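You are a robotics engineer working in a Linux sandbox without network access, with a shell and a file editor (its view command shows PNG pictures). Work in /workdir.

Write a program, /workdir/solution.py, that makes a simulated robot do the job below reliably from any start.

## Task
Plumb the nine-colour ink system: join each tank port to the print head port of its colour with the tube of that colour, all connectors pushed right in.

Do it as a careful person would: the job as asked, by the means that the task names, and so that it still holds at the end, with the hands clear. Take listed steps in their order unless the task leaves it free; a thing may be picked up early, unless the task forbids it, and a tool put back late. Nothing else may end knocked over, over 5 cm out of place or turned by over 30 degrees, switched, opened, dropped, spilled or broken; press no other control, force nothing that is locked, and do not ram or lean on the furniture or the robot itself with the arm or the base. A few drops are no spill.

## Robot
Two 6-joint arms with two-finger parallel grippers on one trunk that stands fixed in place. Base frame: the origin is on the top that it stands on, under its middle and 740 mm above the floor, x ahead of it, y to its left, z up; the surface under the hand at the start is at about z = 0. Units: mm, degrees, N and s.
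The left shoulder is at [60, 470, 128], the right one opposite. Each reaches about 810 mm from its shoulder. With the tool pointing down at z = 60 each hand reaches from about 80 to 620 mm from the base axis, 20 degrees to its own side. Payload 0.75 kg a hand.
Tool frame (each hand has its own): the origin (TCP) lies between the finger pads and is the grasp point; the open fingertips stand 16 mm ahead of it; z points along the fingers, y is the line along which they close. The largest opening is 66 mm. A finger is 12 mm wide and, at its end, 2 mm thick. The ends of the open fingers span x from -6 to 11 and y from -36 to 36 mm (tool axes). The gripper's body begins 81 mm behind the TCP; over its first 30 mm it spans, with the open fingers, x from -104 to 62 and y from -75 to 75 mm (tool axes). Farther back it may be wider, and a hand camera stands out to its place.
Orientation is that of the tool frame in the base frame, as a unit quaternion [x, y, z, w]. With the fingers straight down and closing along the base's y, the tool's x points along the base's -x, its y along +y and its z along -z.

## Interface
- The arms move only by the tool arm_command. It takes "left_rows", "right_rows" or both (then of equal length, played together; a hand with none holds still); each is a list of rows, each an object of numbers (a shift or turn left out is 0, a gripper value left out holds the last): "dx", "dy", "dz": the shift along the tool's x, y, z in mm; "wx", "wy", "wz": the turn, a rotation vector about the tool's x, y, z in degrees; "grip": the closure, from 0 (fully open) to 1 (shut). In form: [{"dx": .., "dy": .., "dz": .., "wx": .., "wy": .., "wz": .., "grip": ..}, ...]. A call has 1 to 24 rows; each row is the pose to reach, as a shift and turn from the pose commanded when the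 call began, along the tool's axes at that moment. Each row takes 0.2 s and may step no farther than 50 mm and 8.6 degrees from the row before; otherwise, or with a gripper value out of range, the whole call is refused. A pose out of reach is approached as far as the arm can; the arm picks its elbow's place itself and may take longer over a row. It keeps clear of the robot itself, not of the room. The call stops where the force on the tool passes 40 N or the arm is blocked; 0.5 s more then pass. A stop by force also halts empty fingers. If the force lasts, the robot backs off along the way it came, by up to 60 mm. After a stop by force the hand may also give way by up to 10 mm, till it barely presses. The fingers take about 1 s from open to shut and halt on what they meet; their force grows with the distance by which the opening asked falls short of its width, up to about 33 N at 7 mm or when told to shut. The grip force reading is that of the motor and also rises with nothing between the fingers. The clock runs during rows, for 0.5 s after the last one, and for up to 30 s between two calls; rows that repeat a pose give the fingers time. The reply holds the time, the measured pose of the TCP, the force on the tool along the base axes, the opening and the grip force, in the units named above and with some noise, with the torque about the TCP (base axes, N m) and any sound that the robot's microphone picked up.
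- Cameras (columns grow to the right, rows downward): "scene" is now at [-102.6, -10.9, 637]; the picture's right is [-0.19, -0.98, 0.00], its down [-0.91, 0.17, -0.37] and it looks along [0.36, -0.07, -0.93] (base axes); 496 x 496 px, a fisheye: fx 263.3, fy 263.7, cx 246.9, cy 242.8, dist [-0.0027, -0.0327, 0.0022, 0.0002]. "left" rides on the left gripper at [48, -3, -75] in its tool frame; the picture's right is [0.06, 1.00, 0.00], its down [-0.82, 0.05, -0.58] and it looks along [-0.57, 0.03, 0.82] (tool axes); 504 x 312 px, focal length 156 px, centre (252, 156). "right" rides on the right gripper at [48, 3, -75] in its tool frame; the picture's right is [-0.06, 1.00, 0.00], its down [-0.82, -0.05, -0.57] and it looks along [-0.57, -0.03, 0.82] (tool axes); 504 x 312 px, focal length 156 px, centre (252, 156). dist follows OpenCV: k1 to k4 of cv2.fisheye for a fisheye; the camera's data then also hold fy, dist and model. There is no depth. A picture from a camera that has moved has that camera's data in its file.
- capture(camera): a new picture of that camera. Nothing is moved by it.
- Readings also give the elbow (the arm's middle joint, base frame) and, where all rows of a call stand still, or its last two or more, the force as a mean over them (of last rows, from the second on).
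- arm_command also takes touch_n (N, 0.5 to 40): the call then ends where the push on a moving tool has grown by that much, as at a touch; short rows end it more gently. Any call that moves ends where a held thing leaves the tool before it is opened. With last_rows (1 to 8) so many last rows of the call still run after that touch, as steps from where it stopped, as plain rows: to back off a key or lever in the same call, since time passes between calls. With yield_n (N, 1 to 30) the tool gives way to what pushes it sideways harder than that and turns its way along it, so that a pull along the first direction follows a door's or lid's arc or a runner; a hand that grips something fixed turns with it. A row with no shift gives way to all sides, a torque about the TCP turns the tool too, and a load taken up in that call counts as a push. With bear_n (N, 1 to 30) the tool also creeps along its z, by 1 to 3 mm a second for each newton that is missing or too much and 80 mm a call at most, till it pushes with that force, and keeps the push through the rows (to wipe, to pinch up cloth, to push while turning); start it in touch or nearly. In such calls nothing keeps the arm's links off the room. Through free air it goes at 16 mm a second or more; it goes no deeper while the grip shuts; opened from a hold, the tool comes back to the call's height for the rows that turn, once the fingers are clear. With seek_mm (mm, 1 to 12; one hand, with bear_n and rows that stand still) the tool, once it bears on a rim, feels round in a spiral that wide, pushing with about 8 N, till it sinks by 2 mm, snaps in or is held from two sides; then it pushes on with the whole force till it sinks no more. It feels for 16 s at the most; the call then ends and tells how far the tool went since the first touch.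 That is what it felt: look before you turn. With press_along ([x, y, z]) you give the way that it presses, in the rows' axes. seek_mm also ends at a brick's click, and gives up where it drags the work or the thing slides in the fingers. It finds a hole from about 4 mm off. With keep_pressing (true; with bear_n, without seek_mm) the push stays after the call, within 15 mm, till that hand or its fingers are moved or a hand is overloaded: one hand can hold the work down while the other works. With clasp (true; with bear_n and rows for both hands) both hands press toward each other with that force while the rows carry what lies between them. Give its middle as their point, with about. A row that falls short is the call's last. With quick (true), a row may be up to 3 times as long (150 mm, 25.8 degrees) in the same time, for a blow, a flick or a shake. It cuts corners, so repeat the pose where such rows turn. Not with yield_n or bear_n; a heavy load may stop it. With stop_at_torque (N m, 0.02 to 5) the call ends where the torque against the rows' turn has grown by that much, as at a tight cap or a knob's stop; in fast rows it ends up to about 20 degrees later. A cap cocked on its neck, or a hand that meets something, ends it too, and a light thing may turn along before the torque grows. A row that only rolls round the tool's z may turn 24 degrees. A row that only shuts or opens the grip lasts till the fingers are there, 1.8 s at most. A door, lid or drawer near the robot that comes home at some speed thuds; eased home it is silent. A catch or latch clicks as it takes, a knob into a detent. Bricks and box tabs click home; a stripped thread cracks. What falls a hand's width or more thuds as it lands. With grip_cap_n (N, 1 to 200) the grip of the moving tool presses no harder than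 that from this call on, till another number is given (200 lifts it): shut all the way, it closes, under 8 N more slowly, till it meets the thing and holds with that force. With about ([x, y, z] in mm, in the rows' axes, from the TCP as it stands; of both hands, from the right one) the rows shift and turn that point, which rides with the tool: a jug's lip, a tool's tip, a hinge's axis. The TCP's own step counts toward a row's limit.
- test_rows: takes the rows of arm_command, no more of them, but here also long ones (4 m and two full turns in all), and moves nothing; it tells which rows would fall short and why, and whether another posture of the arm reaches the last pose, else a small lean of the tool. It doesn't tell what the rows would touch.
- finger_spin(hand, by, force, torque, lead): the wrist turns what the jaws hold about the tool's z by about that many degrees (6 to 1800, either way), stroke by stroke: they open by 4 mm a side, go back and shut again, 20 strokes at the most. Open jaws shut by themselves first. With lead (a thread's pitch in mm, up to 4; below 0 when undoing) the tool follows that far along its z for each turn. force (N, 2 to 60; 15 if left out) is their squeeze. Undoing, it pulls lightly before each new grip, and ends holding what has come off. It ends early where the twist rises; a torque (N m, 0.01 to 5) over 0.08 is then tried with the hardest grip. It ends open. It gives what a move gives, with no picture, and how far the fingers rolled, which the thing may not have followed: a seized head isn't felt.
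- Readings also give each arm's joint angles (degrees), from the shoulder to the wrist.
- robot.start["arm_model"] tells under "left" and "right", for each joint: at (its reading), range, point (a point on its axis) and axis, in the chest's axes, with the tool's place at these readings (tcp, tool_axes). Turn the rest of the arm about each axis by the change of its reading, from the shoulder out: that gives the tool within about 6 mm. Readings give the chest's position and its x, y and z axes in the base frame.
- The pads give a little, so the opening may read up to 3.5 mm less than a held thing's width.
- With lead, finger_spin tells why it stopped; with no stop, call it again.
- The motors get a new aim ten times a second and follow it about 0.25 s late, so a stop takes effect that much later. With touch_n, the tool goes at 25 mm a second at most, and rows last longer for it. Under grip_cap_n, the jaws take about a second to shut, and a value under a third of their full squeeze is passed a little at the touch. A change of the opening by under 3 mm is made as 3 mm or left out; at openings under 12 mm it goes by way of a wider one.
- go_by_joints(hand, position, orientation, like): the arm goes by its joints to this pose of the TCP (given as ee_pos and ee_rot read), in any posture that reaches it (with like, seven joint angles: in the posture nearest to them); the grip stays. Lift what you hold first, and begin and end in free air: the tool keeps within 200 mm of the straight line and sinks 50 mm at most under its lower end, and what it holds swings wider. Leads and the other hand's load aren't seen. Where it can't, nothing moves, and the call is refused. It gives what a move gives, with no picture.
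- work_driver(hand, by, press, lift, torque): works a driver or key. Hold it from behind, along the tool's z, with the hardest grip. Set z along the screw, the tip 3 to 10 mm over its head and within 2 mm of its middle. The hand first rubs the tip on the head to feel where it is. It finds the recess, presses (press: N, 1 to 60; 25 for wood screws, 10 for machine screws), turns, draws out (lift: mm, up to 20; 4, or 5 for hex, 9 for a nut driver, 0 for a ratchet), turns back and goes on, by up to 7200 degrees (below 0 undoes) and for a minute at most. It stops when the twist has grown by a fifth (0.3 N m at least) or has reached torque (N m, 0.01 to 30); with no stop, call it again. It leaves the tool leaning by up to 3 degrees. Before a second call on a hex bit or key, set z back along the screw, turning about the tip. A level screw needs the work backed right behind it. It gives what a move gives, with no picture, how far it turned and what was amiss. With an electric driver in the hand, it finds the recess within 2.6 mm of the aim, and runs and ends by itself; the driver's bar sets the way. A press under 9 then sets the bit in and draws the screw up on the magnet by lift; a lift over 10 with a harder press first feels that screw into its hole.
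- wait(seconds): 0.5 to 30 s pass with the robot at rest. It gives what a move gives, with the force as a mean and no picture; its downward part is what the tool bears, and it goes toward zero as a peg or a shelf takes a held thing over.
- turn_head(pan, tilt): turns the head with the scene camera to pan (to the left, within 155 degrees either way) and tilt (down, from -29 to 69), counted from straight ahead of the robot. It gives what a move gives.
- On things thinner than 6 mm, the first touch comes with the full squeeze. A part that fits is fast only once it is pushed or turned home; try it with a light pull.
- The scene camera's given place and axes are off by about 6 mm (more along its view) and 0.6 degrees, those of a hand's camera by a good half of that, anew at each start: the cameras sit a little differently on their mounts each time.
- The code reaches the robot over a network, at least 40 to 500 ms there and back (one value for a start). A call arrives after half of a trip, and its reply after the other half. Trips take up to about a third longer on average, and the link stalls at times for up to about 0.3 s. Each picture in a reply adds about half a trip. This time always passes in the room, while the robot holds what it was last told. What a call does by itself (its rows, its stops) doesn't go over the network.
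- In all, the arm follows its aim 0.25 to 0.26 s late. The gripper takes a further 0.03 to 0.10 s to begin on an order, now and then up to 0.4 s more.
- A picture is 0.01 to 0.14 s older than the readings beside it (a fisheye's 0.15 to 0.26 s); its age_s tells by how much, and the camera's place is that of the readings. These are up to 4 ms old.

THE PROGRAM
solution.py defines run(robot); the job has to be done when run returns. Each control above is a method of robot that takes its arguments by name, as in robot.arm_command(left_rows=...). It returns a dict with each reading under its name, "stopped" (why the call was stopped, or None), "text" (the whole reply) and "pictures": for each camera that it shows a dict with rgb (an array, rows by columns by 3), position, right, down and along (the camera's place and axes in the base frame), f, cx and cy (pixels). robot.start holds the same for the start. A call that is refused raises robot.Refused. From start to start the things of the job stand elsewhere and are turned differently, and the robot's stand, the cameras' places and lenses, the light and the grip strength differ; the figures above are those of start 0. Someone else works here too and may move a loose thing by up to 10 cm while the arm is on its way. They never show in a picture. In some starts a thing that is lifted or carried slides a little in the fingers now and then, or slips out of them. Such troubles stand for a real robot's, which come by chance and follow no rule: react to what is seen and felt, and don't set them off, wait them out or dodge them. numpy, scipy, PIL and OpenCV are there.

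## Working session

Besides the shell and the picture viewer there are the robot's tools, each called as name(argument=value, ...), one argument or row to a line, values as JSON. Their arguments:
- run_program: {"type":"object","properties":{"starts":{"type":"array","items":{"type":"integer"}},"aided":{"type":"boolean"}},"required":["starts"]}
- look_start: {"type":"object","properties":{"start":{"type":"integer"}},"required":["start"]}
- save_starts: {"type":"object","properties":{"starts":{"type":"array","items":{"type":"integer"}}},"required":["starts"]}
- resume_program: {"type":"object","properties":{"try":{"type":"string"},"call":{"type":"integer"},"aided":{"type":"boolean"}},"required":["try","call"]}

Start 0 reads:
clock: 0.0
left_ee_pos: [266.4, 323.2, 353.6]
left_ee_rot: [0.0, 1.0, 0.003, -0.003]
left_wrist_force: [0.5, -0.5, -0.4]
left_torque: [-0.02, 0.0, -0.02]
left_grip_width: 65.9
left_grasp_force: 0.0
left_joint angles: [35.4, -15.0, 0.0, 81.4, -0.1, 114.0, 35.4]
left_elbow: [44.0, 482.1, 433.3]
right_ee_pos: [300.2, -469.9, 326.2]
right_ee_rot: [0.001, 1.0, 0.0, -0.004]
right_wrist_force: [-0.8, -1.2, -1.4]
right_torque: [0.02, -0.01, -0.04]
right_grip_width: 65.9
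right_grasp_force: 0.1
right_joint angles: [0.1, -19.3, 0.0, 90.8, 0.0, 109.0, 0.1]
right_elbow: [16.9, -469.9, 431.1]
chest position: [0.2, -0.0, 127.8]
chest axes: [[1.0, 0.0, 0.0], [0.0, 1.0, 0.0], [0.0, 0.0, 1.0]]
head pan, tilt: [-10.8, 68.5]
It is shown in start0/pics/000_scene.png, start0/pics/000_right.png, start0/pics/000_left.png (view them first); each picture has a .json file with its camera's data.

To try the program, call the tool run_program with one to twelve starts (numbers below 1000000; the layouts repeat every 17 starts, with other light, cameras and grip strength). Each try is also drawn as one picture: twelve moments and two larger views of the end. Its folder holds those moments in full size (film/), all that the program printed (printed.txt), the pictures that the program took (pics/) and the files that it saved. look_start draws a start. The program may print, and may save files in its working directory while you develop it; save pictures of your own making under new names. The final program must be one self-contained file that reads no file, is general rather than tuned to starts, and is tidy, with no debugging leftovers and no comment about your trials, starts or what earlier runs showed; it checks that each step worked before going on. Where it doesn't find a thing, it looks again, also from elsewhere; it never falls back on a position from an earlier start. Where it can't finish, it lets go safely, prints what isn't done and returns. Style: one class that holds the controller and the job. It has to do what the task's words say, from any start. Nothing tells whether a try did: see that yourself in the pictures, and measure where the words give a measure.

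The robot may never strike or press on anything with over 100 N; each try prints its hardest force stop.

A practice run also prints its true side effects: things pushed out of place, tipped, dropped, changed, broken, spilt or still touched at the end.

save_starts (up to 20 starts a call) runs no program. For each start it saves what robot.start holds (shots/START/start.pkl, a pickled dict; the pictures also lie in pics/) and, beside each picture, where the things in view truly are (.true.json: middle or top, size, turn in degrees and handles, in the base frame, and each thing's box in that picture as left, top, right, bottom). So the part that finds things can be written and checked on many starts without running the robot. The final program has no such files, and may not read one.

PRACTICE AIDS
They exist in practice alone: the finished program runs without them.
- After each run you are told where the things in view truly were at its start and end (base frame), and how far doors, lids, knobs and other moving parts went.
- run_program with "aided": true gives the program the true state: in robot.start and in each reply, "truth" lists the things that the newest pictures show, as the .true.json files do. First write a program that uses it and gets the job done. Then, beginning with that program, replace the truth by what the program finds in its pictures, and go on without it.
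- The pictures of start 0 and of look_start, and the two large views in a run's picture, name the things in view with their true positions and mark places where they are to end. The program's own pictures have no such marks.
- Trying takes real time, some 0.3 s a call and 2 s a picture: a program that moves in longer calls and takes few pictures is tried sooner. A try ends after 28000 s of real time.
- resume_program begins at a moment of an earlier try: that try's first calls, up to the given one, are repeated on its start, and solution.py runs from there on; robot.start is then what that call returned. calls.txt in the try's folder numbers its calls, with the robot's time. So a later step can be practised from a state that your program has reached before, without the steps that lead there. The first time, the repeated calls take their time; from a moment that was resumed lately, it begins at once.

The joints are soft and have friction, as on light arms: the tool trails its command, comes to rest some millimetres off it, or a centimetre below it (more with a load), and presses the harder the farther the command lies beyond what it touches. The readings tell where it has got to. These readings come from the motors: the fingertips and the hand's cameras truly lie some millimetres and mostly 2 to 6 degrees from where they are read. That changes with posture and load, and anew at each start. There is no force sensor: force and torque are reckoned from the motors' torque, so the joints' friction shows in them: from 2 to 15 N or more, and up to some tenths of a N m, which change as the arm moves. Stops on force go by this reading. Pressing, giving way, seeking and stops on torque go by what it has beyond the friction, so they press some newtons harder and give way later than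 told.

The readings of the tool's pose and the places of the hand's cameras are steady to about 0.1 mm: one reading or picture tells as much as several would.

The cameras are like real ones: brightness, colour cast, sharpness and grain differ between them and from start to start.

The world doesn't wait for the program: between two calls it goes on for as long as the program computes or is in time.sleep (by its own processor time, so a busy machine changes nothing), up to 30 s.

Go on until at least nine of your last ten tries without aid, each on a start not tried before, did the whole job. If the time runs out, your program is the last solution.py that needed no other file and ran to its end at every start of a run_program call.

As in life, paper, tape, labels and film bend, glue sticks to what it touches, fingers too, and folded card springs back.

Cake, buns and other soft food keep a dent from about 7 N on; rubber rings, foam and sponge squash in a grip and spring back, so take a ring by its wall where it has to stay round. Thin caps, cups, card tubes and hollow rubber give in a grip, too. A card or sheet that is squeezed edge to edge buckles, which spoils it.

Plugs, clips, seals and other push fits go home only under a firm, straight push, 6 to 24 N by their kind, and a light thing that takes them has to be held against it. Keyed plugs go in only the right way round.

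```bash
cd /workdir; ls -laR . | head -50; cat start0/pics/*.json; nproc; free -g; python3 -c "import cv2, numpy, scipy; print(cv2.__version__, numpy.__version__, scipy.__version__)"; pip list 2>/dev/null
```

```text
.:
total 16
drwxr-xr-x  4 agent agent 4096 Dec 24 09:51 .
drwxr-xr-x 22 root  root  4096 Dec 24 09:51 ..
drwxr-xr-x  2 agent agent 4096 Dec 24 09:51 pics
drwxr-xr-x  3 agent agent 4096 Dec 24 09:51 start0

./pics:
total 8
drwxr-xr-x 2 agent agent 4096 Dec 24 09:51 .
drwxr-xr-x 4 agent agent 4096 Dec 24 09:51 ..

./start0:
total 12
drwxr-xr-x 3 agent agent 4096 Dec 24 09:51 .
drwxr-xr-x 4 agent agent 4096 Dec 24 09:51 ..
drwxr-xr-x 2 agent agent 4096 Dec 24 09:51 pics

./start0/pics:
total 864
drwxr-xr-x 2 agent agent   4096 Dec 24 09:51 .
drwxr-xr-x 3 agent agent   4096 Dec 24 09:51 ..
-rw-r--r-- 1 agent agent    193 Jan  1  1970 000_left.json
-rw-r--r-- 1 agent agent 249975 Jan  1  1970 000_left.png
-rw-r--r-- 1 agent agent    197 Jan  1  1970 000_right.json
-rw-r--r-- 1 agent agent 261911 Jan  1  1970 000_right.png
-rw-r--r-- 1 agent agent    274 Jan  1  1970 000_scene.json
-rw-r--r-- 1 agent agent 345912 Jan  1  1970 000_scene.png
{"position": [219.6, 319.2, 427.7], "right": [-0.0603, 0.9982, 0.0042], "down": [0.82, 0.0472, 0.5705], "along": [0.5693, 0.0379, -0.8213], "f": 156.2, "cx": 252.0, "cy": 156.0, "age_s": 0.041}{"position": [252.2, -466.1, 401.1], "right": [0.0616, 0.9981, -0.0024], "down": [0.8213, -0.0493, 0.5683], "along": [0.5672, -0.037, -0.8227], "f": 156.2, "cx": 252.0, "cy": 156.0, "age_s": 0.025}{"position": [-102.6, -10.9, 637.0], "right": [-0.1871, -0.9823, 0.0], "down": [-0.9137, 0.1741, -0.3671], "along": [0.3606, -0.0687, -0.9302], "f": 263.3, "cx": 246.9, "cy": 242.8, "fy": 263.7, "dist": [-0.0027, -0.0327, 0.0022, 0.0002], "model":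 "fisheye", "age_s": 0.218}2
               total        used        free      shared  buff/cache   available
Mem:               3           0           3           0           0           3
Swap:              0           0           0
4.12.0 2.3.5 1.16.1
```

View /workdir/start0/pics/000_scene.png

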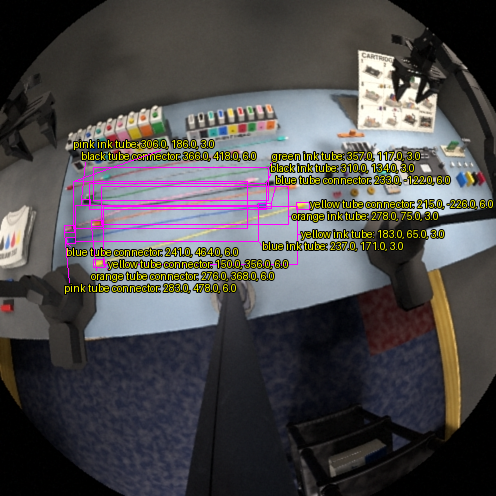

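View /workdir/start0/pics/000_right.png

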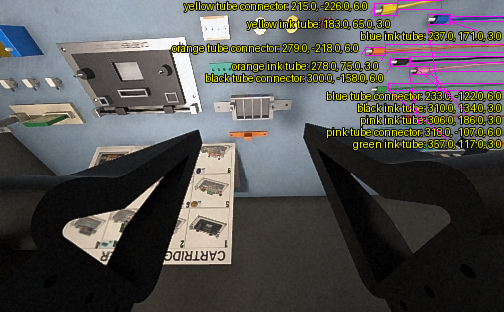

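View /workdir/start0/pics/000_left.png

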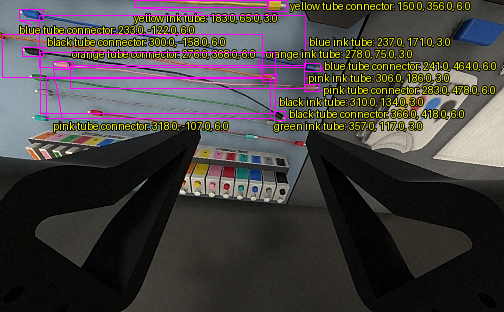

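save_starts(
  starts=[0,1,2,3,4,5,6,7,8,9,10,11,12,13,14,15,16],
)

```text
shots/0: start.pkl, pics/000_scene.true.json, pics/000_right.true.json, pics/000_left.true.json
shots/1: start.pkl, pics/000_scene.true.json, pics/000_right.true.json, pics/000_left.true.json
shots/2: start.pkl, pics/000_scene.true.json, pics/000_right.true.json, pics/000_left.true.json
shots/3: start.pkl, pics/000_scene.true.json, pics/000_right.true.json, pics/000_left.true.json
shots/4: start.pkl, pics/000_scene.true.json, pics/000_right.true.json, pics/000_left.true.json
shots/5: start.pkl, pics/000_scene.true.json, pics/000_right.true.json, pics/000_left.true.json
shots/6: start.pkl, pics/000_scene.true.json, pics/000_right.true.json, pics/000_left.true.json
shots/7: start.pkl, pics/000_scene.true.json, pics/000_right.true.json, pics/000_left.true.json
shots/8: start.pkl, pics/000_scene.true.json, pics/000_right.true.json, pics/000_left.true.json
shots/9: start.pkl, pics/000_scene.true.json, pics/000_right.true.json, pics/000_left.true.json
shots/10: start.pkl, pics/000_scene.true.json, pics/000_right.true.json, pics/000_left.true.json
shots/11: start.pkl, pics/000_scene.true.json, pics/000_right.true.json, pics/000_left.true.json
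shots/12: start.pkl, pics/000_scene.true.json, pics/000_right.true.json, pics/000_left.true.json
shots/13: start.pkl, pics/000_scene.true.json, pics/000_right.true.json, pics/000_left.true.json
shots/14: start.pkl, pics/000_scene.true.json, pics/000_right.true.json, pics/000_left.true.json
shots/15: start.pkl, pics/000_scene.true.json, pics/000_right.true.json, pics/000_left.true.json
shots/16: start.pkl, pics/000_scene.true.json, pics/000_right.true.json, pics/000_left.true.json
```

```bash
cd /workdir; ls shots/0 shots/0/pics; cat shots/0/pics/000_scene.true.json; python3 -c "
import pickle
d=pickle.load(open('shots/0/start.pkl','rb'))
for k,v in d.items():
    if k=='pictures':
        for c,p in v.items(): print(c,{a:(b.shape if a=='rgb' else b) for a,b in p.items()})
    else: print(k,':',v)
"
```

```text
shots/0:
pics
start.pkl

shots/0/pics:
000_left.json
000_left.png
000_left.true.json
000_right.json
000_right.png
000_right.true.json
000_scene.json
000_scene.png
000_scene.true.json
{"time_s": 0.0, "things": [{"name": "yellow ink tube", "centre": [183.0, 65.0, 3.0], "corners": [[214.0, -209.0, 6.0], [152.0, 339.0, 6.0], [152.0, 339.0, 6.0], [214.0, -209.0, 6.0]], "top_z": 7.0, "box": [103, 206, 297, 264]}, {"name": "yellow tube connector", "centre": [150.0, 356.0, 6.0], "size": [14.0, 14.0, 36.0], "yaw": 6.0, "tilt": 90, "foot_top_z": [-3.0, 16.0], "box": [93, 259, 104, 267]}, {"name": "yellow tube connector", "centre": [215.0, -226.0, 6.0], "size": [14.0, 14.0, 36.0], "yaw": 6.0, "tilt": 90, "foot_top_z": [-3.0, 16.0], "box": [296, 202, 309, 209]}, {"name": "blue ink tube", "centre": [237.0, 171.0, 3.0], "corners": [[233.0, -105.0, 6.0], [241.0, 447.0, 6.0], [241.0, 447.0, 6.0], [233.0, -105.0, 6.0]], "top_z": 7.0, "box": [75, 205, 258, 241]}, {"name": "blue tube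 connector", "centre": [241.0, 464.0, 6.0], "size": [14.0, 14.0, 36.0], "yaw": -1.0, "tilt": 90, "foot_top_z": [-3.0, 16.0], "box": [66, 237, 75, 243]}, {"name": "blue tube connector", "centre": [233.0, -122.0, 6.0], "size": [14.0, 14.0, 36.0], "yaw": -1.0, "tilt": 90, "foot_top_z": [-3.0, 16.0], "box": [258, 203, 271, 208]}, {"name": "orange ink tube", "centre": [278.0, 75.0, 3.0], "corners": [[279.0, -201.0, 6.0], [276.0, 351.0, 6.0], [276.0, 351.0, 6.0], [279.0, -201.0, 6.0]], "top_z": 7.0, "box": [101, 186, 288, 224]}, {"name": "orange tube connector", "centre": [276.0, 368.0, 6.0], "size": [14.0, 14.0, 36.0], "yaw": 0.0, "tilt": 90, "foot_top_z": [-3.0, 16.0], "box": [91, 220, 102, 226]}, {"name": "orange tube connector", "centre": [279.0, -218.0, 6.0], "size": [14.0, 14.0, 36.0], "yaw": 0.0, "tilt": 90, "foot_top_z": [-3.0, 16.0]}, {"name": "black ink tube", "centre": [310.0, 134.0, 3.0], "corners": [[360.0, 402.0, 6.0], [360.0, 402.0, 6.0], [300.0, -141.0, 6.0], [300.0, -141.0, 6.0]], "top_z": 7.0, "box": [89, 183, 266, 209]}, {"name": "black tube connector", "centre": [366.0, 418.0, 6.0], "size": [14.0, 14.0, 36.0], "yaw": -22.0, "tilt": 90, "foot_top_z": [-3.0, 16.0], "box": [81, 199, 90, 205]}, {"name": "black tube connector", "centre": [300.0, -158.0, 6.0], "size": [14.0, 14.0, 36.0], "yaw": 0.0, "tilt": 90, "foot_top_z": [-3.0, 16.0]}, {"name": "pink ink tube", "centre": [306.0, 186.0, 3.0], "corners": [[318.0, -90.0, 6.0], [285.0, 461.0, 6.0], [285.0, 461.0, 6.0], [318.0, -90.0, 6.0]], "top_z": 7.0, "box": [73, 181, 247, 228]}, {"name": "pink tube connector", "centre": [283.0, 478.0, 6.0], "size": [14.0, 14.0, 36.0], "yaw": 5.0, "tilt": 90, "foot_top_z": [-3.0, 16.0], "box": [64, 225, 74, 232]}, {"name": "pink tube connector", "centre": [318.0, -107.0, 6.0],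 "size": [14.0, 14.0, 36.0], "yaw": 2.0, "tilt": 90, "foot_top_z": [-3.0, 16.0]}, {"name": "green ink tube", "centre": [357.0, 117.0, 3.0], "corners": [[355.0, -159.0, 6.0], [373.0, 391.0, 6.0], [373.0, 391.0, 6.0], [355.0, -159.0, 6.0]], "top_z": 7.0, "box": [93, 167, 268, 200]}]}stopped : None
text : clock: 0.0
left_ee_pos: [266.4, 323.2, 353.6]
left_ee_rot: [0.0, 1.0, 0.003, -0.003]
left_wrist_force: [0.5, -0.5, -0.4]
left_torque: [-0.02, 0.0, -0.02]
left_grip_width: 65.9
left_grasp_force: 0.0
left_joint angles: [35.4, -15.0, 0.0, 81.4, -0.1, 114.0, 35.4]
left_elbow: [44.0, 482.1, 433.3]
right_ee_pos: [300.2, -469.9, 326.2]
right_ee_rot: [0.001, 1.0, 0.0, -0.004]
right_wrist_force: [-0.8, -1.2, -1.4]
right_torque: [0.02, -0.01, -0.04]
right_grip_width: 65.9
right_grasp_force: 0.1
right_joint angles: [0.1, -19.3, 0.0, 90.8, 0.0, 109.0, 0.1]
right_elbow: [16.9, -469.9, 431.1]
chest position: [0.2, -0.0, 127.8]
chest axes: [[1.0, 0.0, 0.0], [0.0, 1.0, 0.0], [0.0, 0.0, 1.0]]
head pan, tilt: [-10.8, 68.5]
clock : 0.0
left_ee_pos : [266.4, 323.2, 353.6]
left_ee_rot : [0.0, 1.0, 0.003, -0.003]
left_wrist_force : [0.5, -0.5, -0.4]
left_torque : [-0.02, 0.0, -0.02]
left_grip_width : 65.9
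left_grasp_force : 0.0
left_joint angles : [35.4, -15.0, 0.0, 81.4, -0.1, 114.0, 35.4]
left_elbow : [44.0, 482.1, 433.3]
right_ee_pos : [300.2, -469.9, 326.2]
right_ee_rot : [0.001, 1.0, 0.0, -0.004]
right_wrist_force : [-0.8, -1.2, -1.4]
right_torque : [0.02, -0.01, -0.04]
right_grip_width : 65.9
right_grasp_force : 0.1
right_joint angles : [0.1, -19.3, 0.0, 90.8, 0.0, 109.0, 0.1]
right_elbow : [16.9, -469.9, 431.1]
chest position : [0.2, -0.0, 127.8]
chest axes : [[1.0, 0.0, 0.0], [0.0, 1.0, 0.0], [0.0, 0.0, 1.0]]
head pan, tilt : [-10.8, 68.5]
scene {'position': array([-102.6,  -10.9,  637. ]), 'right': array([-0.1871, -0.9823,  0.    ]), 'down': array([-0.9137,  0.1741, -0.3671]), 'along': array([ 0.3606, -0.0687, -0.9302]), 'f': 263.3, 'cx': 246.9, 'cy': 242.8, 'fy': 263.7, 'dist': array([-0.0027, -0.0327,  0.0022,  0.0002]), 'model': 'fisheye', 'age_s': 0.218, 'rgb': (496, 496, 3)}
right {'position': array([ 252.2, -466.1,  401.1]), 'right': array([ 0.0616,  0.9981, -0.0024]), 'down': array([ 0.8213, -0.0493,  0.5683]), 'along': array([ 0.5672, -0.037 , -0.8227]), 'f': 156.2, 'cx': 252.0, 'cy': 156.0, 'age_s': 0.025, 'rgb': (312, 504, 3)}
left {'position': array([219.6, 319.2, 427.7]), 'right': array([-0.0603,  0.9982,  0.0042]), 'down': array([0.82  , 0.0472, 0.5705]), 'along': array([ 0.5693,  0.0379, -0.8213]), 'f': 156.2, 'cx': 252.0, 'cy': 156.0, 'age_s': 0.041, 'rgb': (312, 504, 3)}
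arm_model : {'left': {'at': [35.45, -15.01, 0.0, 81.4, -0.05, 114.04, 35.42], 'range': [[-175.0, 175.0], [-104.0, 70.0], [0.0, 0.0], [2.0, 178.0], [-175.0, 175.0], [-105.0, 126.0], [-175.0, 175.0]], 'point': [[60.0, 470.0, -48.0], [60.0, 470.0, 0.0], [60.0, 470.0, 0.0], [43.6, 481.7, 305.2], [192.9, 375.4, 385.3], [267.5, 322.3, 425.3], [266.9, 322.8, 320.6]], 'axis': [[0.0, 0.0, -1.0], [0.5799, 0.8147, 0.0], [0.0, 0.0, 0.0], [0.5799, 0.8147, 0.0], [-0.7465, 0.5314, -0.4004], [0.5797, 0.8149, 0.0008], [0.0057, -0.005, 1.0]], 'slides': [False, False, False, False, False, False, False], 'tcp': [266.5, 323.3, 225.6], 'tool_axes': [[-1.0, -0.0007, 0.0049], [-0.0007, 1.0, 0.0051], [-0.0049, 0.005, -1.0]]}, 'right': {'at': [0.07, -19.27, 0.0, 90.78, -0.04, 108.96, 0.09], 'range': [[-175.0, 175.0], [-104.0, 70.0], [0.0, 0.0], [2.0, 178.0], [-175.0, 175.0], [-105.0, 126.0], [-175.0, 175.0]], 'point': [[60.0, -470.0, -48.0], [60.0, -470.0, 0.0], [60.0, -470.0, 0.0], [17.2, -470.0, 302.9], [206.9, -469.8, 366.3], [301.7, -469.7, 398.1], [300.9, -469.8, 293.3]], 'axis': [[0.0, 0.0, 1.0], [-0.0011, 1.0, 0.0], [0.0, 0.0, 0.0], [-0.0011, 1.0, 0.0], [0.9483, 0.0011, 0.3173], [-0.0009, 1.0, -0.0007], [-0.008, -0.0007, -1.0]], 'slides': [False, False, False, False, False, False, False], 'tcp': [300.2, -469.9, 198.3], 'tool_axes': [[-1.0, 0.0014, 0.0072], [0.0014, 1.0, -0.0007], [-0.0072, -0.0007, -1.0]]}}
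```

```bash
cd /workdir; python3 -c "
import cv2, numpy as np
ims=[cv2.imread(f'shots/{i}/pics/000_scene.png') for i in range(17)]
cv2.imwrite('pics/a.png', cv2.resize(ims[0][60:330,0:496],None,fx=3.5,fy=3.5,interpolation=cv2.INTER_CUBIC))
rows=[np.hstack([ims[r*4+c][30:360] for c in range(4)]) for r in range(4)]
cv2.imwrite('pics/b.png', np.vstack(rows))
"; for i in 0 1 2 3 4 5 6 7 8 9 10 11 12 13 14 15 16; do python3 -c "
import json
n=set()
for c in ['scene','left','right']:
    for t in json.load(open('shots/$i/pics/000_%s.true.json'%c))['things']: n.add(t['name'])
print($i,sorted(n))
"; done
```

```text
0 ['black ink tube', 'black tube connector', 'blue ink tube', 'blue tube connector', 'green ink tube', 'orange ink tube', 'orange tube connector', 'pink ink tube', 'pink tube connector', 'yellow ink tube', 'yellow tube connector']
1 ['black ink tube', 'black tube connector', 'blue ink tube', 'blue tube connector', 'green ink tube', 'orange ink tube', 'orange tube connector', 'pink ink tube', 'pink tube connector', 'yellow ink tube', 'yellow tube connector']
2 ['black ink tube', 'black tube connector', 'blue ink tube', 'blue tube connector', 'green ink tube', 'orange ink tube', 'orange tube connector', 'pink ink tube', 'pink tube connector', 'yellow ink tube', 'yellow tube connector']
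3 ['black ink tube', 'black tube connector', 'blue ink tube', 'blue tube connector', 'green ink tube', 'orange ink tube', 'orange tube connector', 'pink ink tube', 'pink tube connector', 'yellow ink tube', 'yellow tube connector']
4 ['black ink tube', 'black tube connector', 'blue ink tube', 'blue tube connector', 'green ink tube', 'orange ink tube', 'orange tube connector', 'pink ink tube', 'pink tube connector', 'yellow ink tube', 'yellow tube connector']
5 ['black ink tube', 'black tube connector', 'blue ink tube', 'blue tube connector', 'green ink tube', 'orange ink tube', 'orange tube connector', 'pink ink tube', 'pink tube connector', 'yellow ink tube', 'yellow tube connector']
6 ['black ink tube', 'black tube connector', 'blue ink tube', 'blue tube connector', 'green ink tube', 'orange ink tube', 'orange tube connector', 'pink ink tube', 'pink tube connector', 'yellow ink tube', 'yellow tube connector']
7 ['black ink tube', 'black tube connector', 'blue ink tube', 'blue tube connector', 'green ink tube', 'orange ink tube', 'orange tube connector', 'pink ink tube', 'pink tube connector', 'yellow ink tube', 'yellow tube connector']
8 ['black ink tube', 'black tube connector', 'blue ink tube', 'blue tube connector', 'green ink tube', 'green tube connector', 'orange ink tube', 'orange tube connector', 'pink ink tube', 'pink tube connector', 'yellow ink tube', 'yellow tube connector']
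9 ['black ink tube', 'black tube connector', 'blue ink tube', 'blue tube connector', 'green ink tube', 'orange ink tube', 'orange tube connector', 'pink ink tube', 'pink tube connector', 'yellow ink tube', 'yellow tube connector']
10 ['black ink tube', 'black tube connector', 'blue ink tube', 'blue tube connector', 'green ink tube', 'green tube connector', 'orange ink tube', 'orange tube connector', 'pink ink tube', 'pink tube connector', 'yellow ink tube', 'yellow tube connector']
11 ['black ink tube', 'black tube connector', 'blue ink tube', 'blue tube connector', 'green ink tube', 'green tube connector', 'grey ink tube', 'orange ink tube', 'orange tube connector', 'pink ink tube', 'pink tube connector', 'yellow ink tube', 'yellow tube connector']
12 ['black ink tube', 'black tube connector', 'blue ink tube', 'blue tube connector', 'green ink tube', 'green tube connector', 'orange ink tube', 'orange tube connector', 'pink ink tube', 'pink tube connector', 'yellow ink tube', 'yellow tube connector']
13 ['black ink tube', 'black tube connector', 'blue ink tube', 'blue tube connector', 'green ink tube', 'orange ink tube', 'orange tube connector', 'pink ink tube', 'pink tube connector', 'yellow ink tube', 'yellow tube connector']
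14 ['black ink tube', 'black tube connector', 'blue ink tube', 'blue tube connector', 'green ink tube', 'orange ink tube', 'orange tube connector', 'pink ink tube', 'pink tube connector', 'yellow ink tube', 'yellow tube connector']
15 ['black ink tube', 'black tube connector', 'blue ink tube', 'blue tube connector', 'green ink tube', 'orange ink tube', 'orange tube connector', 'pink ink tube', 'pink tube connector', 'yellow ink tube', 'yellow tube connector']
16 ['black ink tube', 'black tube connector', 'blue ink tube', 'blue tube connector', 'green ink tube', 'green tube connector', 'orange ink tube', 'orange tube connector', 'pink ink tube', 'pink tube connector', 'yellow ink tube', 'yellow tube connector']
```

View /workdir/pics/a.png

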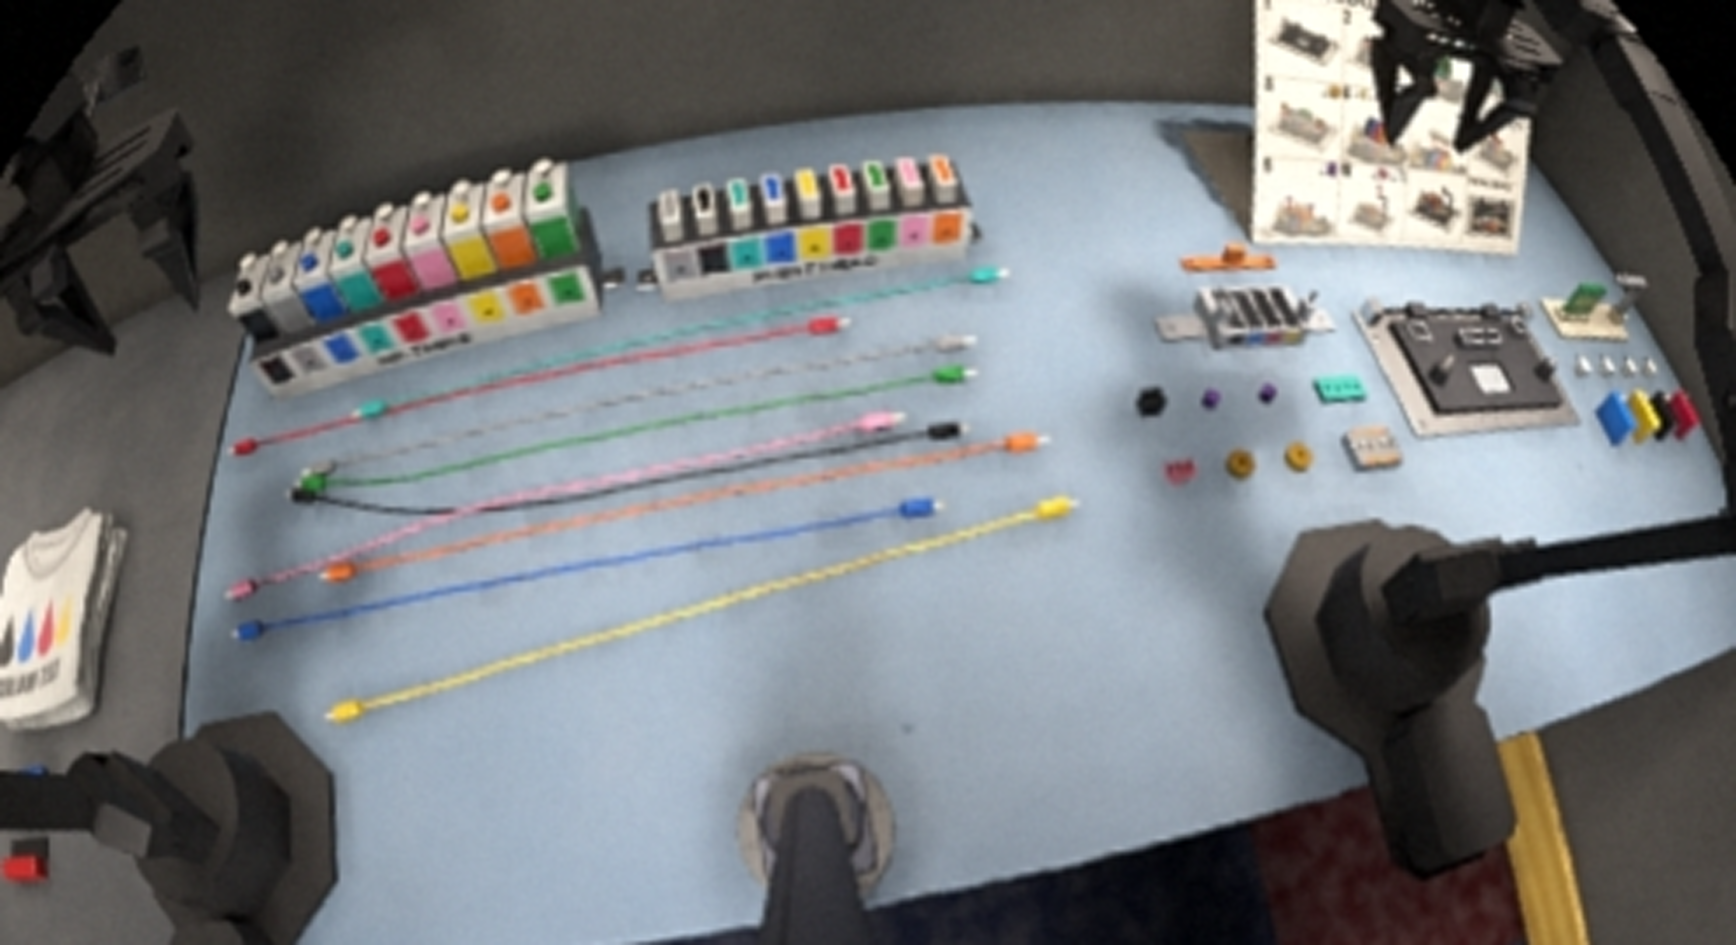

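View /workdir/pics/b.png

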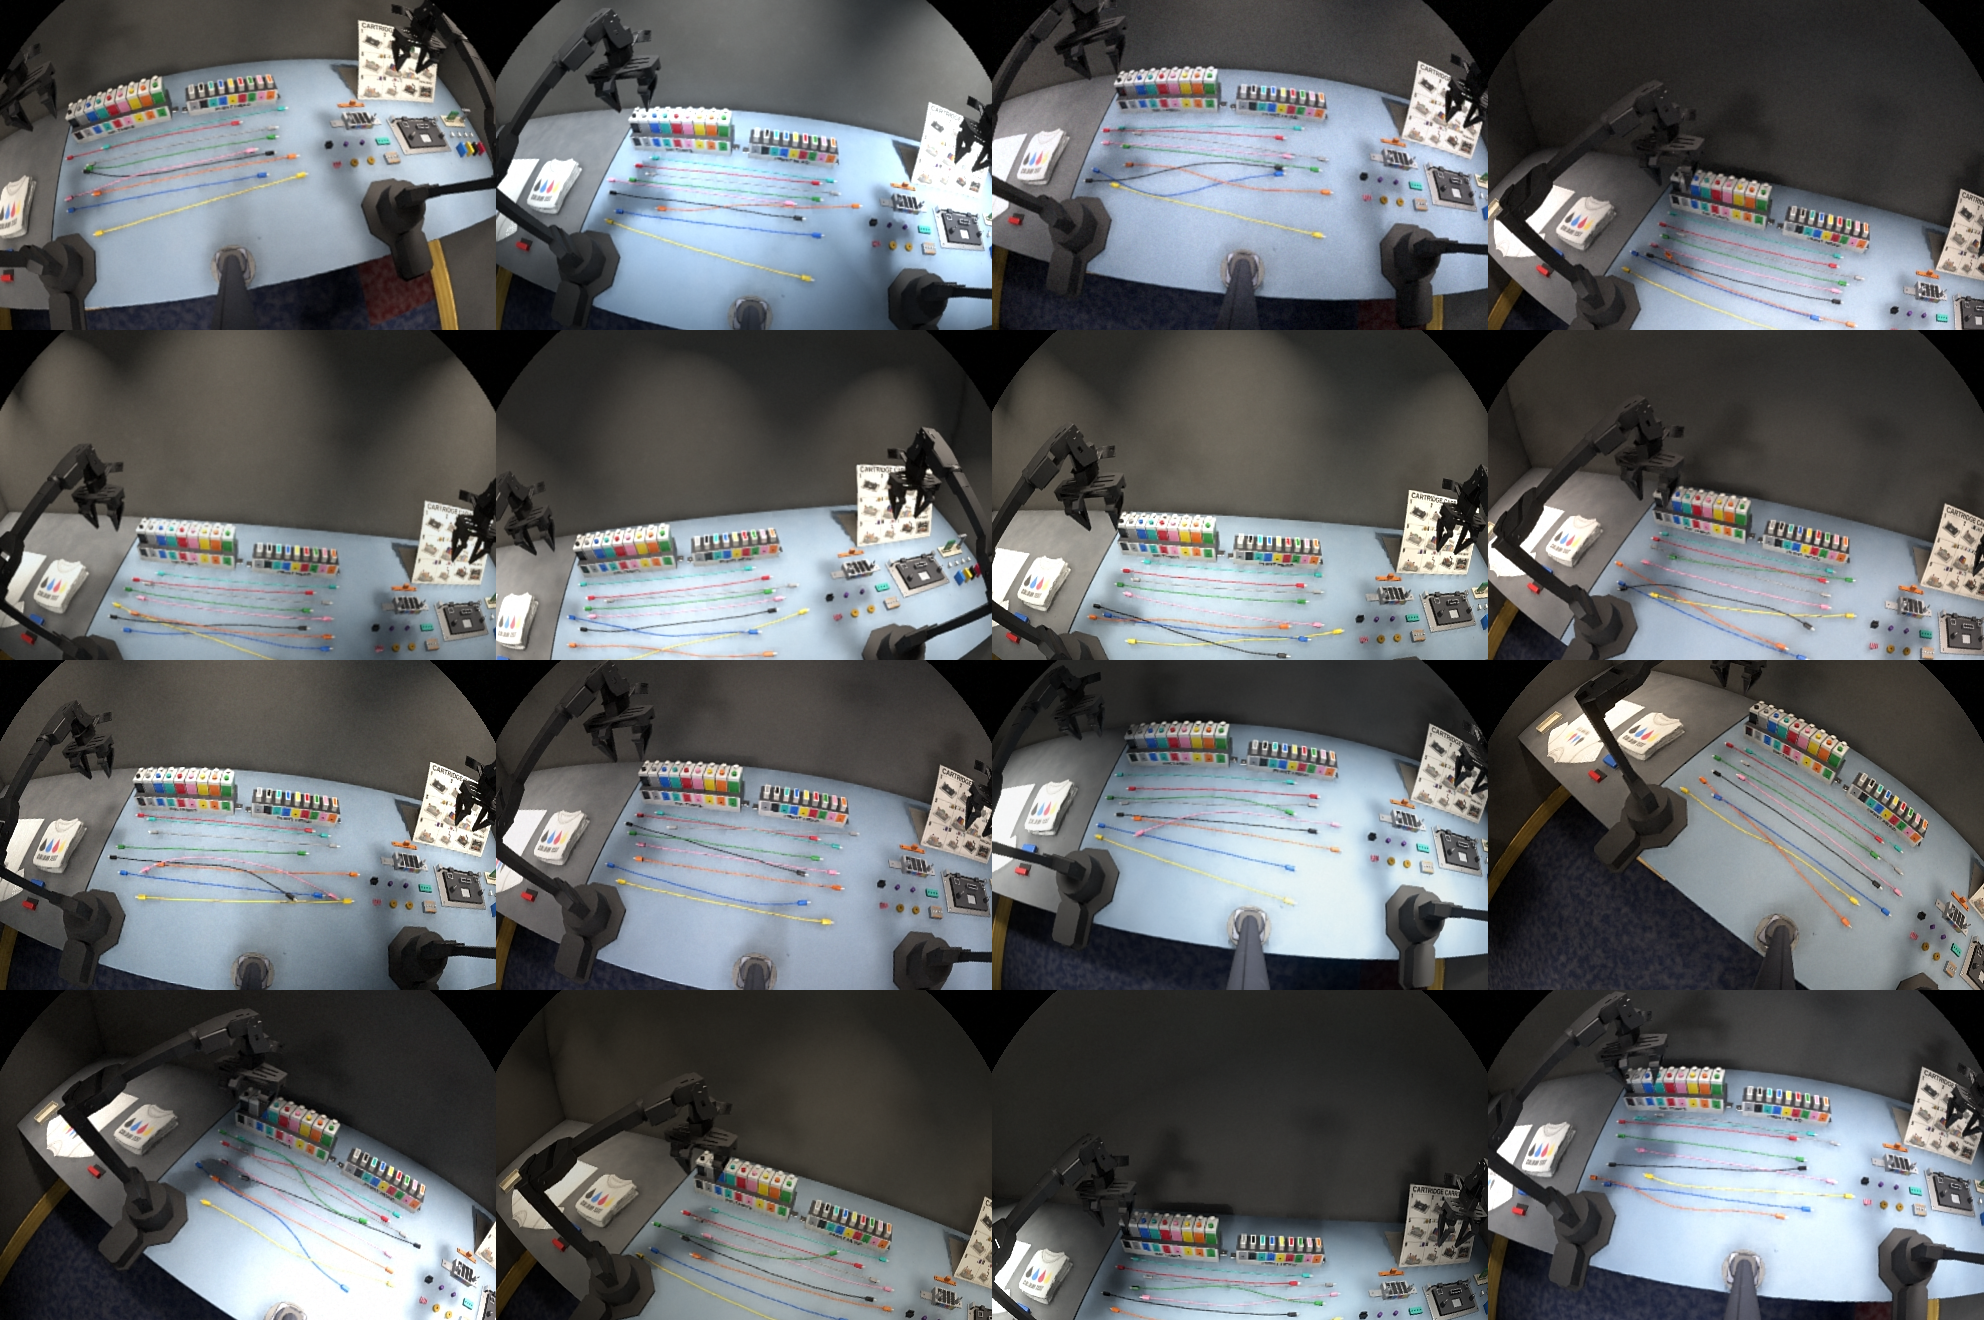

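```bash
cd /workdir; python3 -c "
import json,pickle
for i in [0,1,3,11]:
  for c in ['scene','left','right']:
    print(i,c,[t['name'] for t in json.load(open(f'shots/{i}/pics/000_{c}.true.json'))['things']])
for i in range(17):
    d=pickle.load(open(f'shots/{i}/start.pkl','rb'))
    print(i,d['left_ee_pos'],d['right_ee_pos'],d['head pan, tilt'],d['chest position'],d['pictures']['scene']['position'],d['pictures']['scene']['f'],d['pictures']['left']['f'],d['pictures']['right']['f'],d['arm_model']['left']['point'][0],d['pictures']['left']['rgb'].shape,d['pictures']['scene']['rgb'].shape)
import cv2, numpy as np
ims=[cv2.imread(f'shots/{i}/pics/000_left.png') for i in range(17)]
rows=[np.hstack([ims[r*4+c][::-1,::-1] for c in range(4)]) for r in range(4)]
cv2.imwrite('pics/b.png', np.vstack(rows))
"
```

```text
0 scene ['yellow ink tube', 'yellow tube connector', 'yellow tube connector', 'blue ink tube', 'blue tube connector', 'blue tube connector', 'orange ink tube', 'orange tube connector', 'orange tube connector', 'black ink tube', 'black tube connector', 'black tube connector', 'pink ink tube', 'pink tube connector', 'pink tube connector', 'green ink tube']
0 left ['yellow ink tube', 'yellow tube connector', 'yellow tube connector', 'blue ink tube', 'blue tube connector', 'blue tube connector', 'orange ink tube', 'orange tube connector', 'orange tube connector', 'black ink tube', 'black tube connector', 'black tube connector', 'pink ink tube', 'pink tube connector', 'pink tube connector', 'green ink tube']
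0 right ['yellow ink tube', 'yellow tube connector', 'yellow tube connector', 'blue ink tube', 'blue tube connector', 'blue tube connector', 'orange ink tube', 'orange tube connector', 'orange tube connector', 'black ink tube', 'black tube connector', 'black tube connector', 'pink ink tube', 'pink tube connector', 'pink tube connector', 'green ink tube']
1 scene ['yellow ink tube', 'yellow tube connector', 'yellow tube connector', 'blue ink tube', 'blue tube connector', 'blue tube connector', 'orange ink tube', 'orange tube connector', 'orange tube connector', 'black ink tube', 'black tube connector', 'black tube connector', 'pink ink tube', 'pink tube connector', 'pink tube connector', 'green ink tube']
1 left ['yellow ink tube', 'yellow tube connector', 'yellow tube connector', 'blue ink tube', 'blue tube connector', 'blue tube connector', 'orange ink tube', 'orange tube connector', 'orange tube connector', 'black ink tube', 'black tube connector', 'black tube connector', 'pink ink tube', 'pink tube connector', 'pink tube connector', 'green ink tube']
1 right ['yellow ink tube', 'yellow tube connector', 'yellow tube connector', 'blue ink tube', 'blue tube connector', 'blue tube connector', 'orange ink tube', 'orange tube connector', 'orange tube connector', 'black ink tube', 'black tube connector', 'black tube connector', 'pink ink tube', 'pink tube connector', 'pink tube connector', 'green ink tube']
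3 scene ['yellow ink tube', 'yellow tube connector', 'yellow tube connector', 'blue ink tube', 'blue tube connector', 'blue tube connector', 'orange ink tube', 'orange tube connector', 'orange tube connector', 'black ink tube', 'black tube connector', 'black tube connector', 'pink ink tube', 'pink tube connector', 'pink tube connector', 'green ink tube']
3 left ['yellow ink tube', 'yellow tube connector', 'yellow tube connector', 'blue ink tube', 'blue tube connector', 'blue tube connector', 'orange ink tube', 'orange tube connector', 'orange tube connector', 'black ink tube', 'black tube connector', 'black tube connector', 'pink ink tube', 'pink tube connector', 'pink tube connector', 'green ink tube']
3 right ['yellow ink tube', 'yellow tube connector', 'yellow tube connector', 'blue ink tube', 'blue tube connector', 'blue tube connector', 'orange ink tube', 'orange tube connector', 'orange tube connector', 'black ink tube', 'black tube connector', 'black tube connector', 'pink ink tube', 'pink tube connector', 'pink tube connector', 'green ink tube']
11 scene ['yellow ink tube', 'yellow tube connector', 'blue ink tube', 'blue tube connector', 'orange ink tube', 'orange tube connector', 'black ink tube', 'black tube connector', 'black tube connector', 'pink ink tube', 'pink tube connector', 'pink tube connector', 'green ink tube', 'green tube connector', 'green tube connector', 'grey ink tube']
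11 left ['yellow ink tube', 'yellow tube connector', 'blue ink tube', 'blue tube connector', 'orange ink tube', 'orange tube connector', 'black ink tube', 'black tube connector', 'black tube connector', 'pink ink tube', 'pink tube connector', 'pink tube connector', 'green ink tube', 'green tube connector', 'green tube connector', 'grey ink tube']
11 right ['yellow ink tube', 'yellow tube connector', 'blue ink tube', 'blue tube connector', 'orange ink tube', 'orange tube connector', 'black ink tube', 'black tube connector', 'black tube connector', 'pink ink tube', 'pink tube connector', 'pink tube connector', 'green ink tube', 'green tube connector', 'green tube connector', 'grey ink tube']
0 [266.4, 323.2, 353.6] [300.2, -469.9, 326.2] [-10.8, 68.5] [0.2, -0.0, 127.8] [-102.6  -10.9  637. ] 263.3 156.2 156.2 [60.0, 470.0, -48.0] (312, 504, 3) (496, 496, 3)
1 [305.4, 286.8, 346.9] [300.3, -470.1, 326.6] [6.9, 59.0] [-0.0, 0.0, 128.0] [-89.8   8.6 647.6] 263.3 156.2 156.2 [60.0, 470.0, -48.0] (312, 504, 3) (496, 496, 3)
2 [288.1, 303.6, 357.4] [300.1, -469.8, 326.1] [5.3, 67.2] [0.0, 0.0, 128.0] [-100.1    5.5  638.4] 263.3 156.2 156.2 [60.0, 470.0, -48.0] (312, 504, 3) (496, 496, 3)
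3 [295.1, 297.0, 318.8] [300.6, -470.1, 326.1] [18.7, 45.2] [-0.0, 0.0, 128.1] [-79.3  27.4 666.5] 263.3 156.2 156.2 [60.0, 470.0, -48.0] (312, 504, 3) (496, 496, 3)
4 [346.2, 422.0, 295.2] [300.6, -470.0, 326.4] [6.7, 42.7] [0.1, 0.1, 127.8] [-73.2  10.2 670.3] 263.3 156.2 156.2 [60.0, 470.0, -48.0] (312, 504, 3) (496, 496, 3)
5 [351.2, 424.2, 295.0] [300.5, -469.4, 326.1] [-8.7, 45.1] [-0.1, -0.1, 128.1] [-75.6 -13.  666.8] 263.3 156.2 156.2 [60.0, 470.0, -48.0] (312, 504, 3) (496, 496, 3)
6 [277.5, 313.5, 349.4] [300.8, -470.0, 326.6] [4.7, 44.7] [-0.0, -0.0, 128.0] [-74.6   7.1 667.3] 263.3 156.2 156.2 [60.0, 470.0, -48.0] (312, 504, 3) (496, 496, 3)
7 [277.2, 313.6, 336.4] [300.2, -469.9, 326.4] [17.9, 48.1] [-0.0, 0.1, 127.9] [-81.3  25.4 662.4] 263.3 156.2 156.2 [60.0, 470.0, -48.0] (312, 504, 3) (496, 496, 3)
8 [357.9, 442.0, 295.1] [300.3, -469.9, 326.3] [7.1, 59.7] [-0.1, 0.1, 127.9] [-90.7   8.6 646.8] 263.3 156.2 156.2 [60.0, 470.0, -48.0] (312, 504, 3) (496, 496, 3)
9 [313.6, 320.5, 351.4] [300.6, -469.8, 326.2] [9.8, 59.9] [-0.0, 0.1, 127.9] [-91.3  11.8 646.6] 263.3 156.2 156.2 [60.0, 470.0, -48.0] (312, 504, 3) (496, 496, 3)
10 [344.7, 434.7, 294.8] [300.3, -470.2, 326.0] [7.2, 68.8] [0.0, 0.0, 128.0] [-102.4    7.3  636.7] 263.3 156.2 156.2 [60.0, 470.0, -48.0] (312, 504, 3) (496, 496, 3)
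11 [377.7, 416.8, 295.4] [300.3, -470.3, 325.9] [37.8, 68.8] [0.2, 0.1, 128.0] [-114.1   35.6  636.8] 263.3 156.2 156.2 [60.0, 470.0, -48.0] (312, 504, 3) (496, 496, 3)
12 [299.7, 292.8, 295.5] [300.7, -470.0, 326.2] [32.8, 58.2] [0.0, -0.0, 128.0] [-99.6  38.9 648.7] 263.3 156.2 156.2 [60.0, 470.0, -48.0] (312, 504, 3) (496, 496, 3)
13 [298.2, 294.2, 295.5] [300.7, -470.3, 326.3] [23.5, 45.8] [0.2, -0.0, 128.1] [-82.3  33.8 665.7] 263.3 156.2 156.2 [60.0, 470.0, -48.0] (312, 504, 3) (496, 496, 3)
14 [343.4, 338.4, 295.7] [300.5, -470.0, 325.9] [4.8, 36.9] [0.0, 0.0, 127.9] [-68.7   7.7 679.4] 263.3 156.2 156.2 [60.0, 470.0, -48.0] (312, 504, 3) (496, 496, 3)
15 [318.9, 271.6, 294.9] [300.1, -470.2, 326.8] [7.8, 66.3] [0.0, -0.1, 127.9] [-99.2   8.3 639.3] 263.3 156.2 156.2 [60.0, 470.0, -48.0] (312, 504, 3) (496, 496, 3)
16 [324.1, 265.3, 294.7] [300.3, -469.5, 326.4] [34.3, 68.8] [-0.1, -0.2, 127.9] [-111.3   33.1  634.7] 263.3 156.2 156.2 [60.0, 470.0, -48.0] (312, 504, 3) (496, 496, 3)
```

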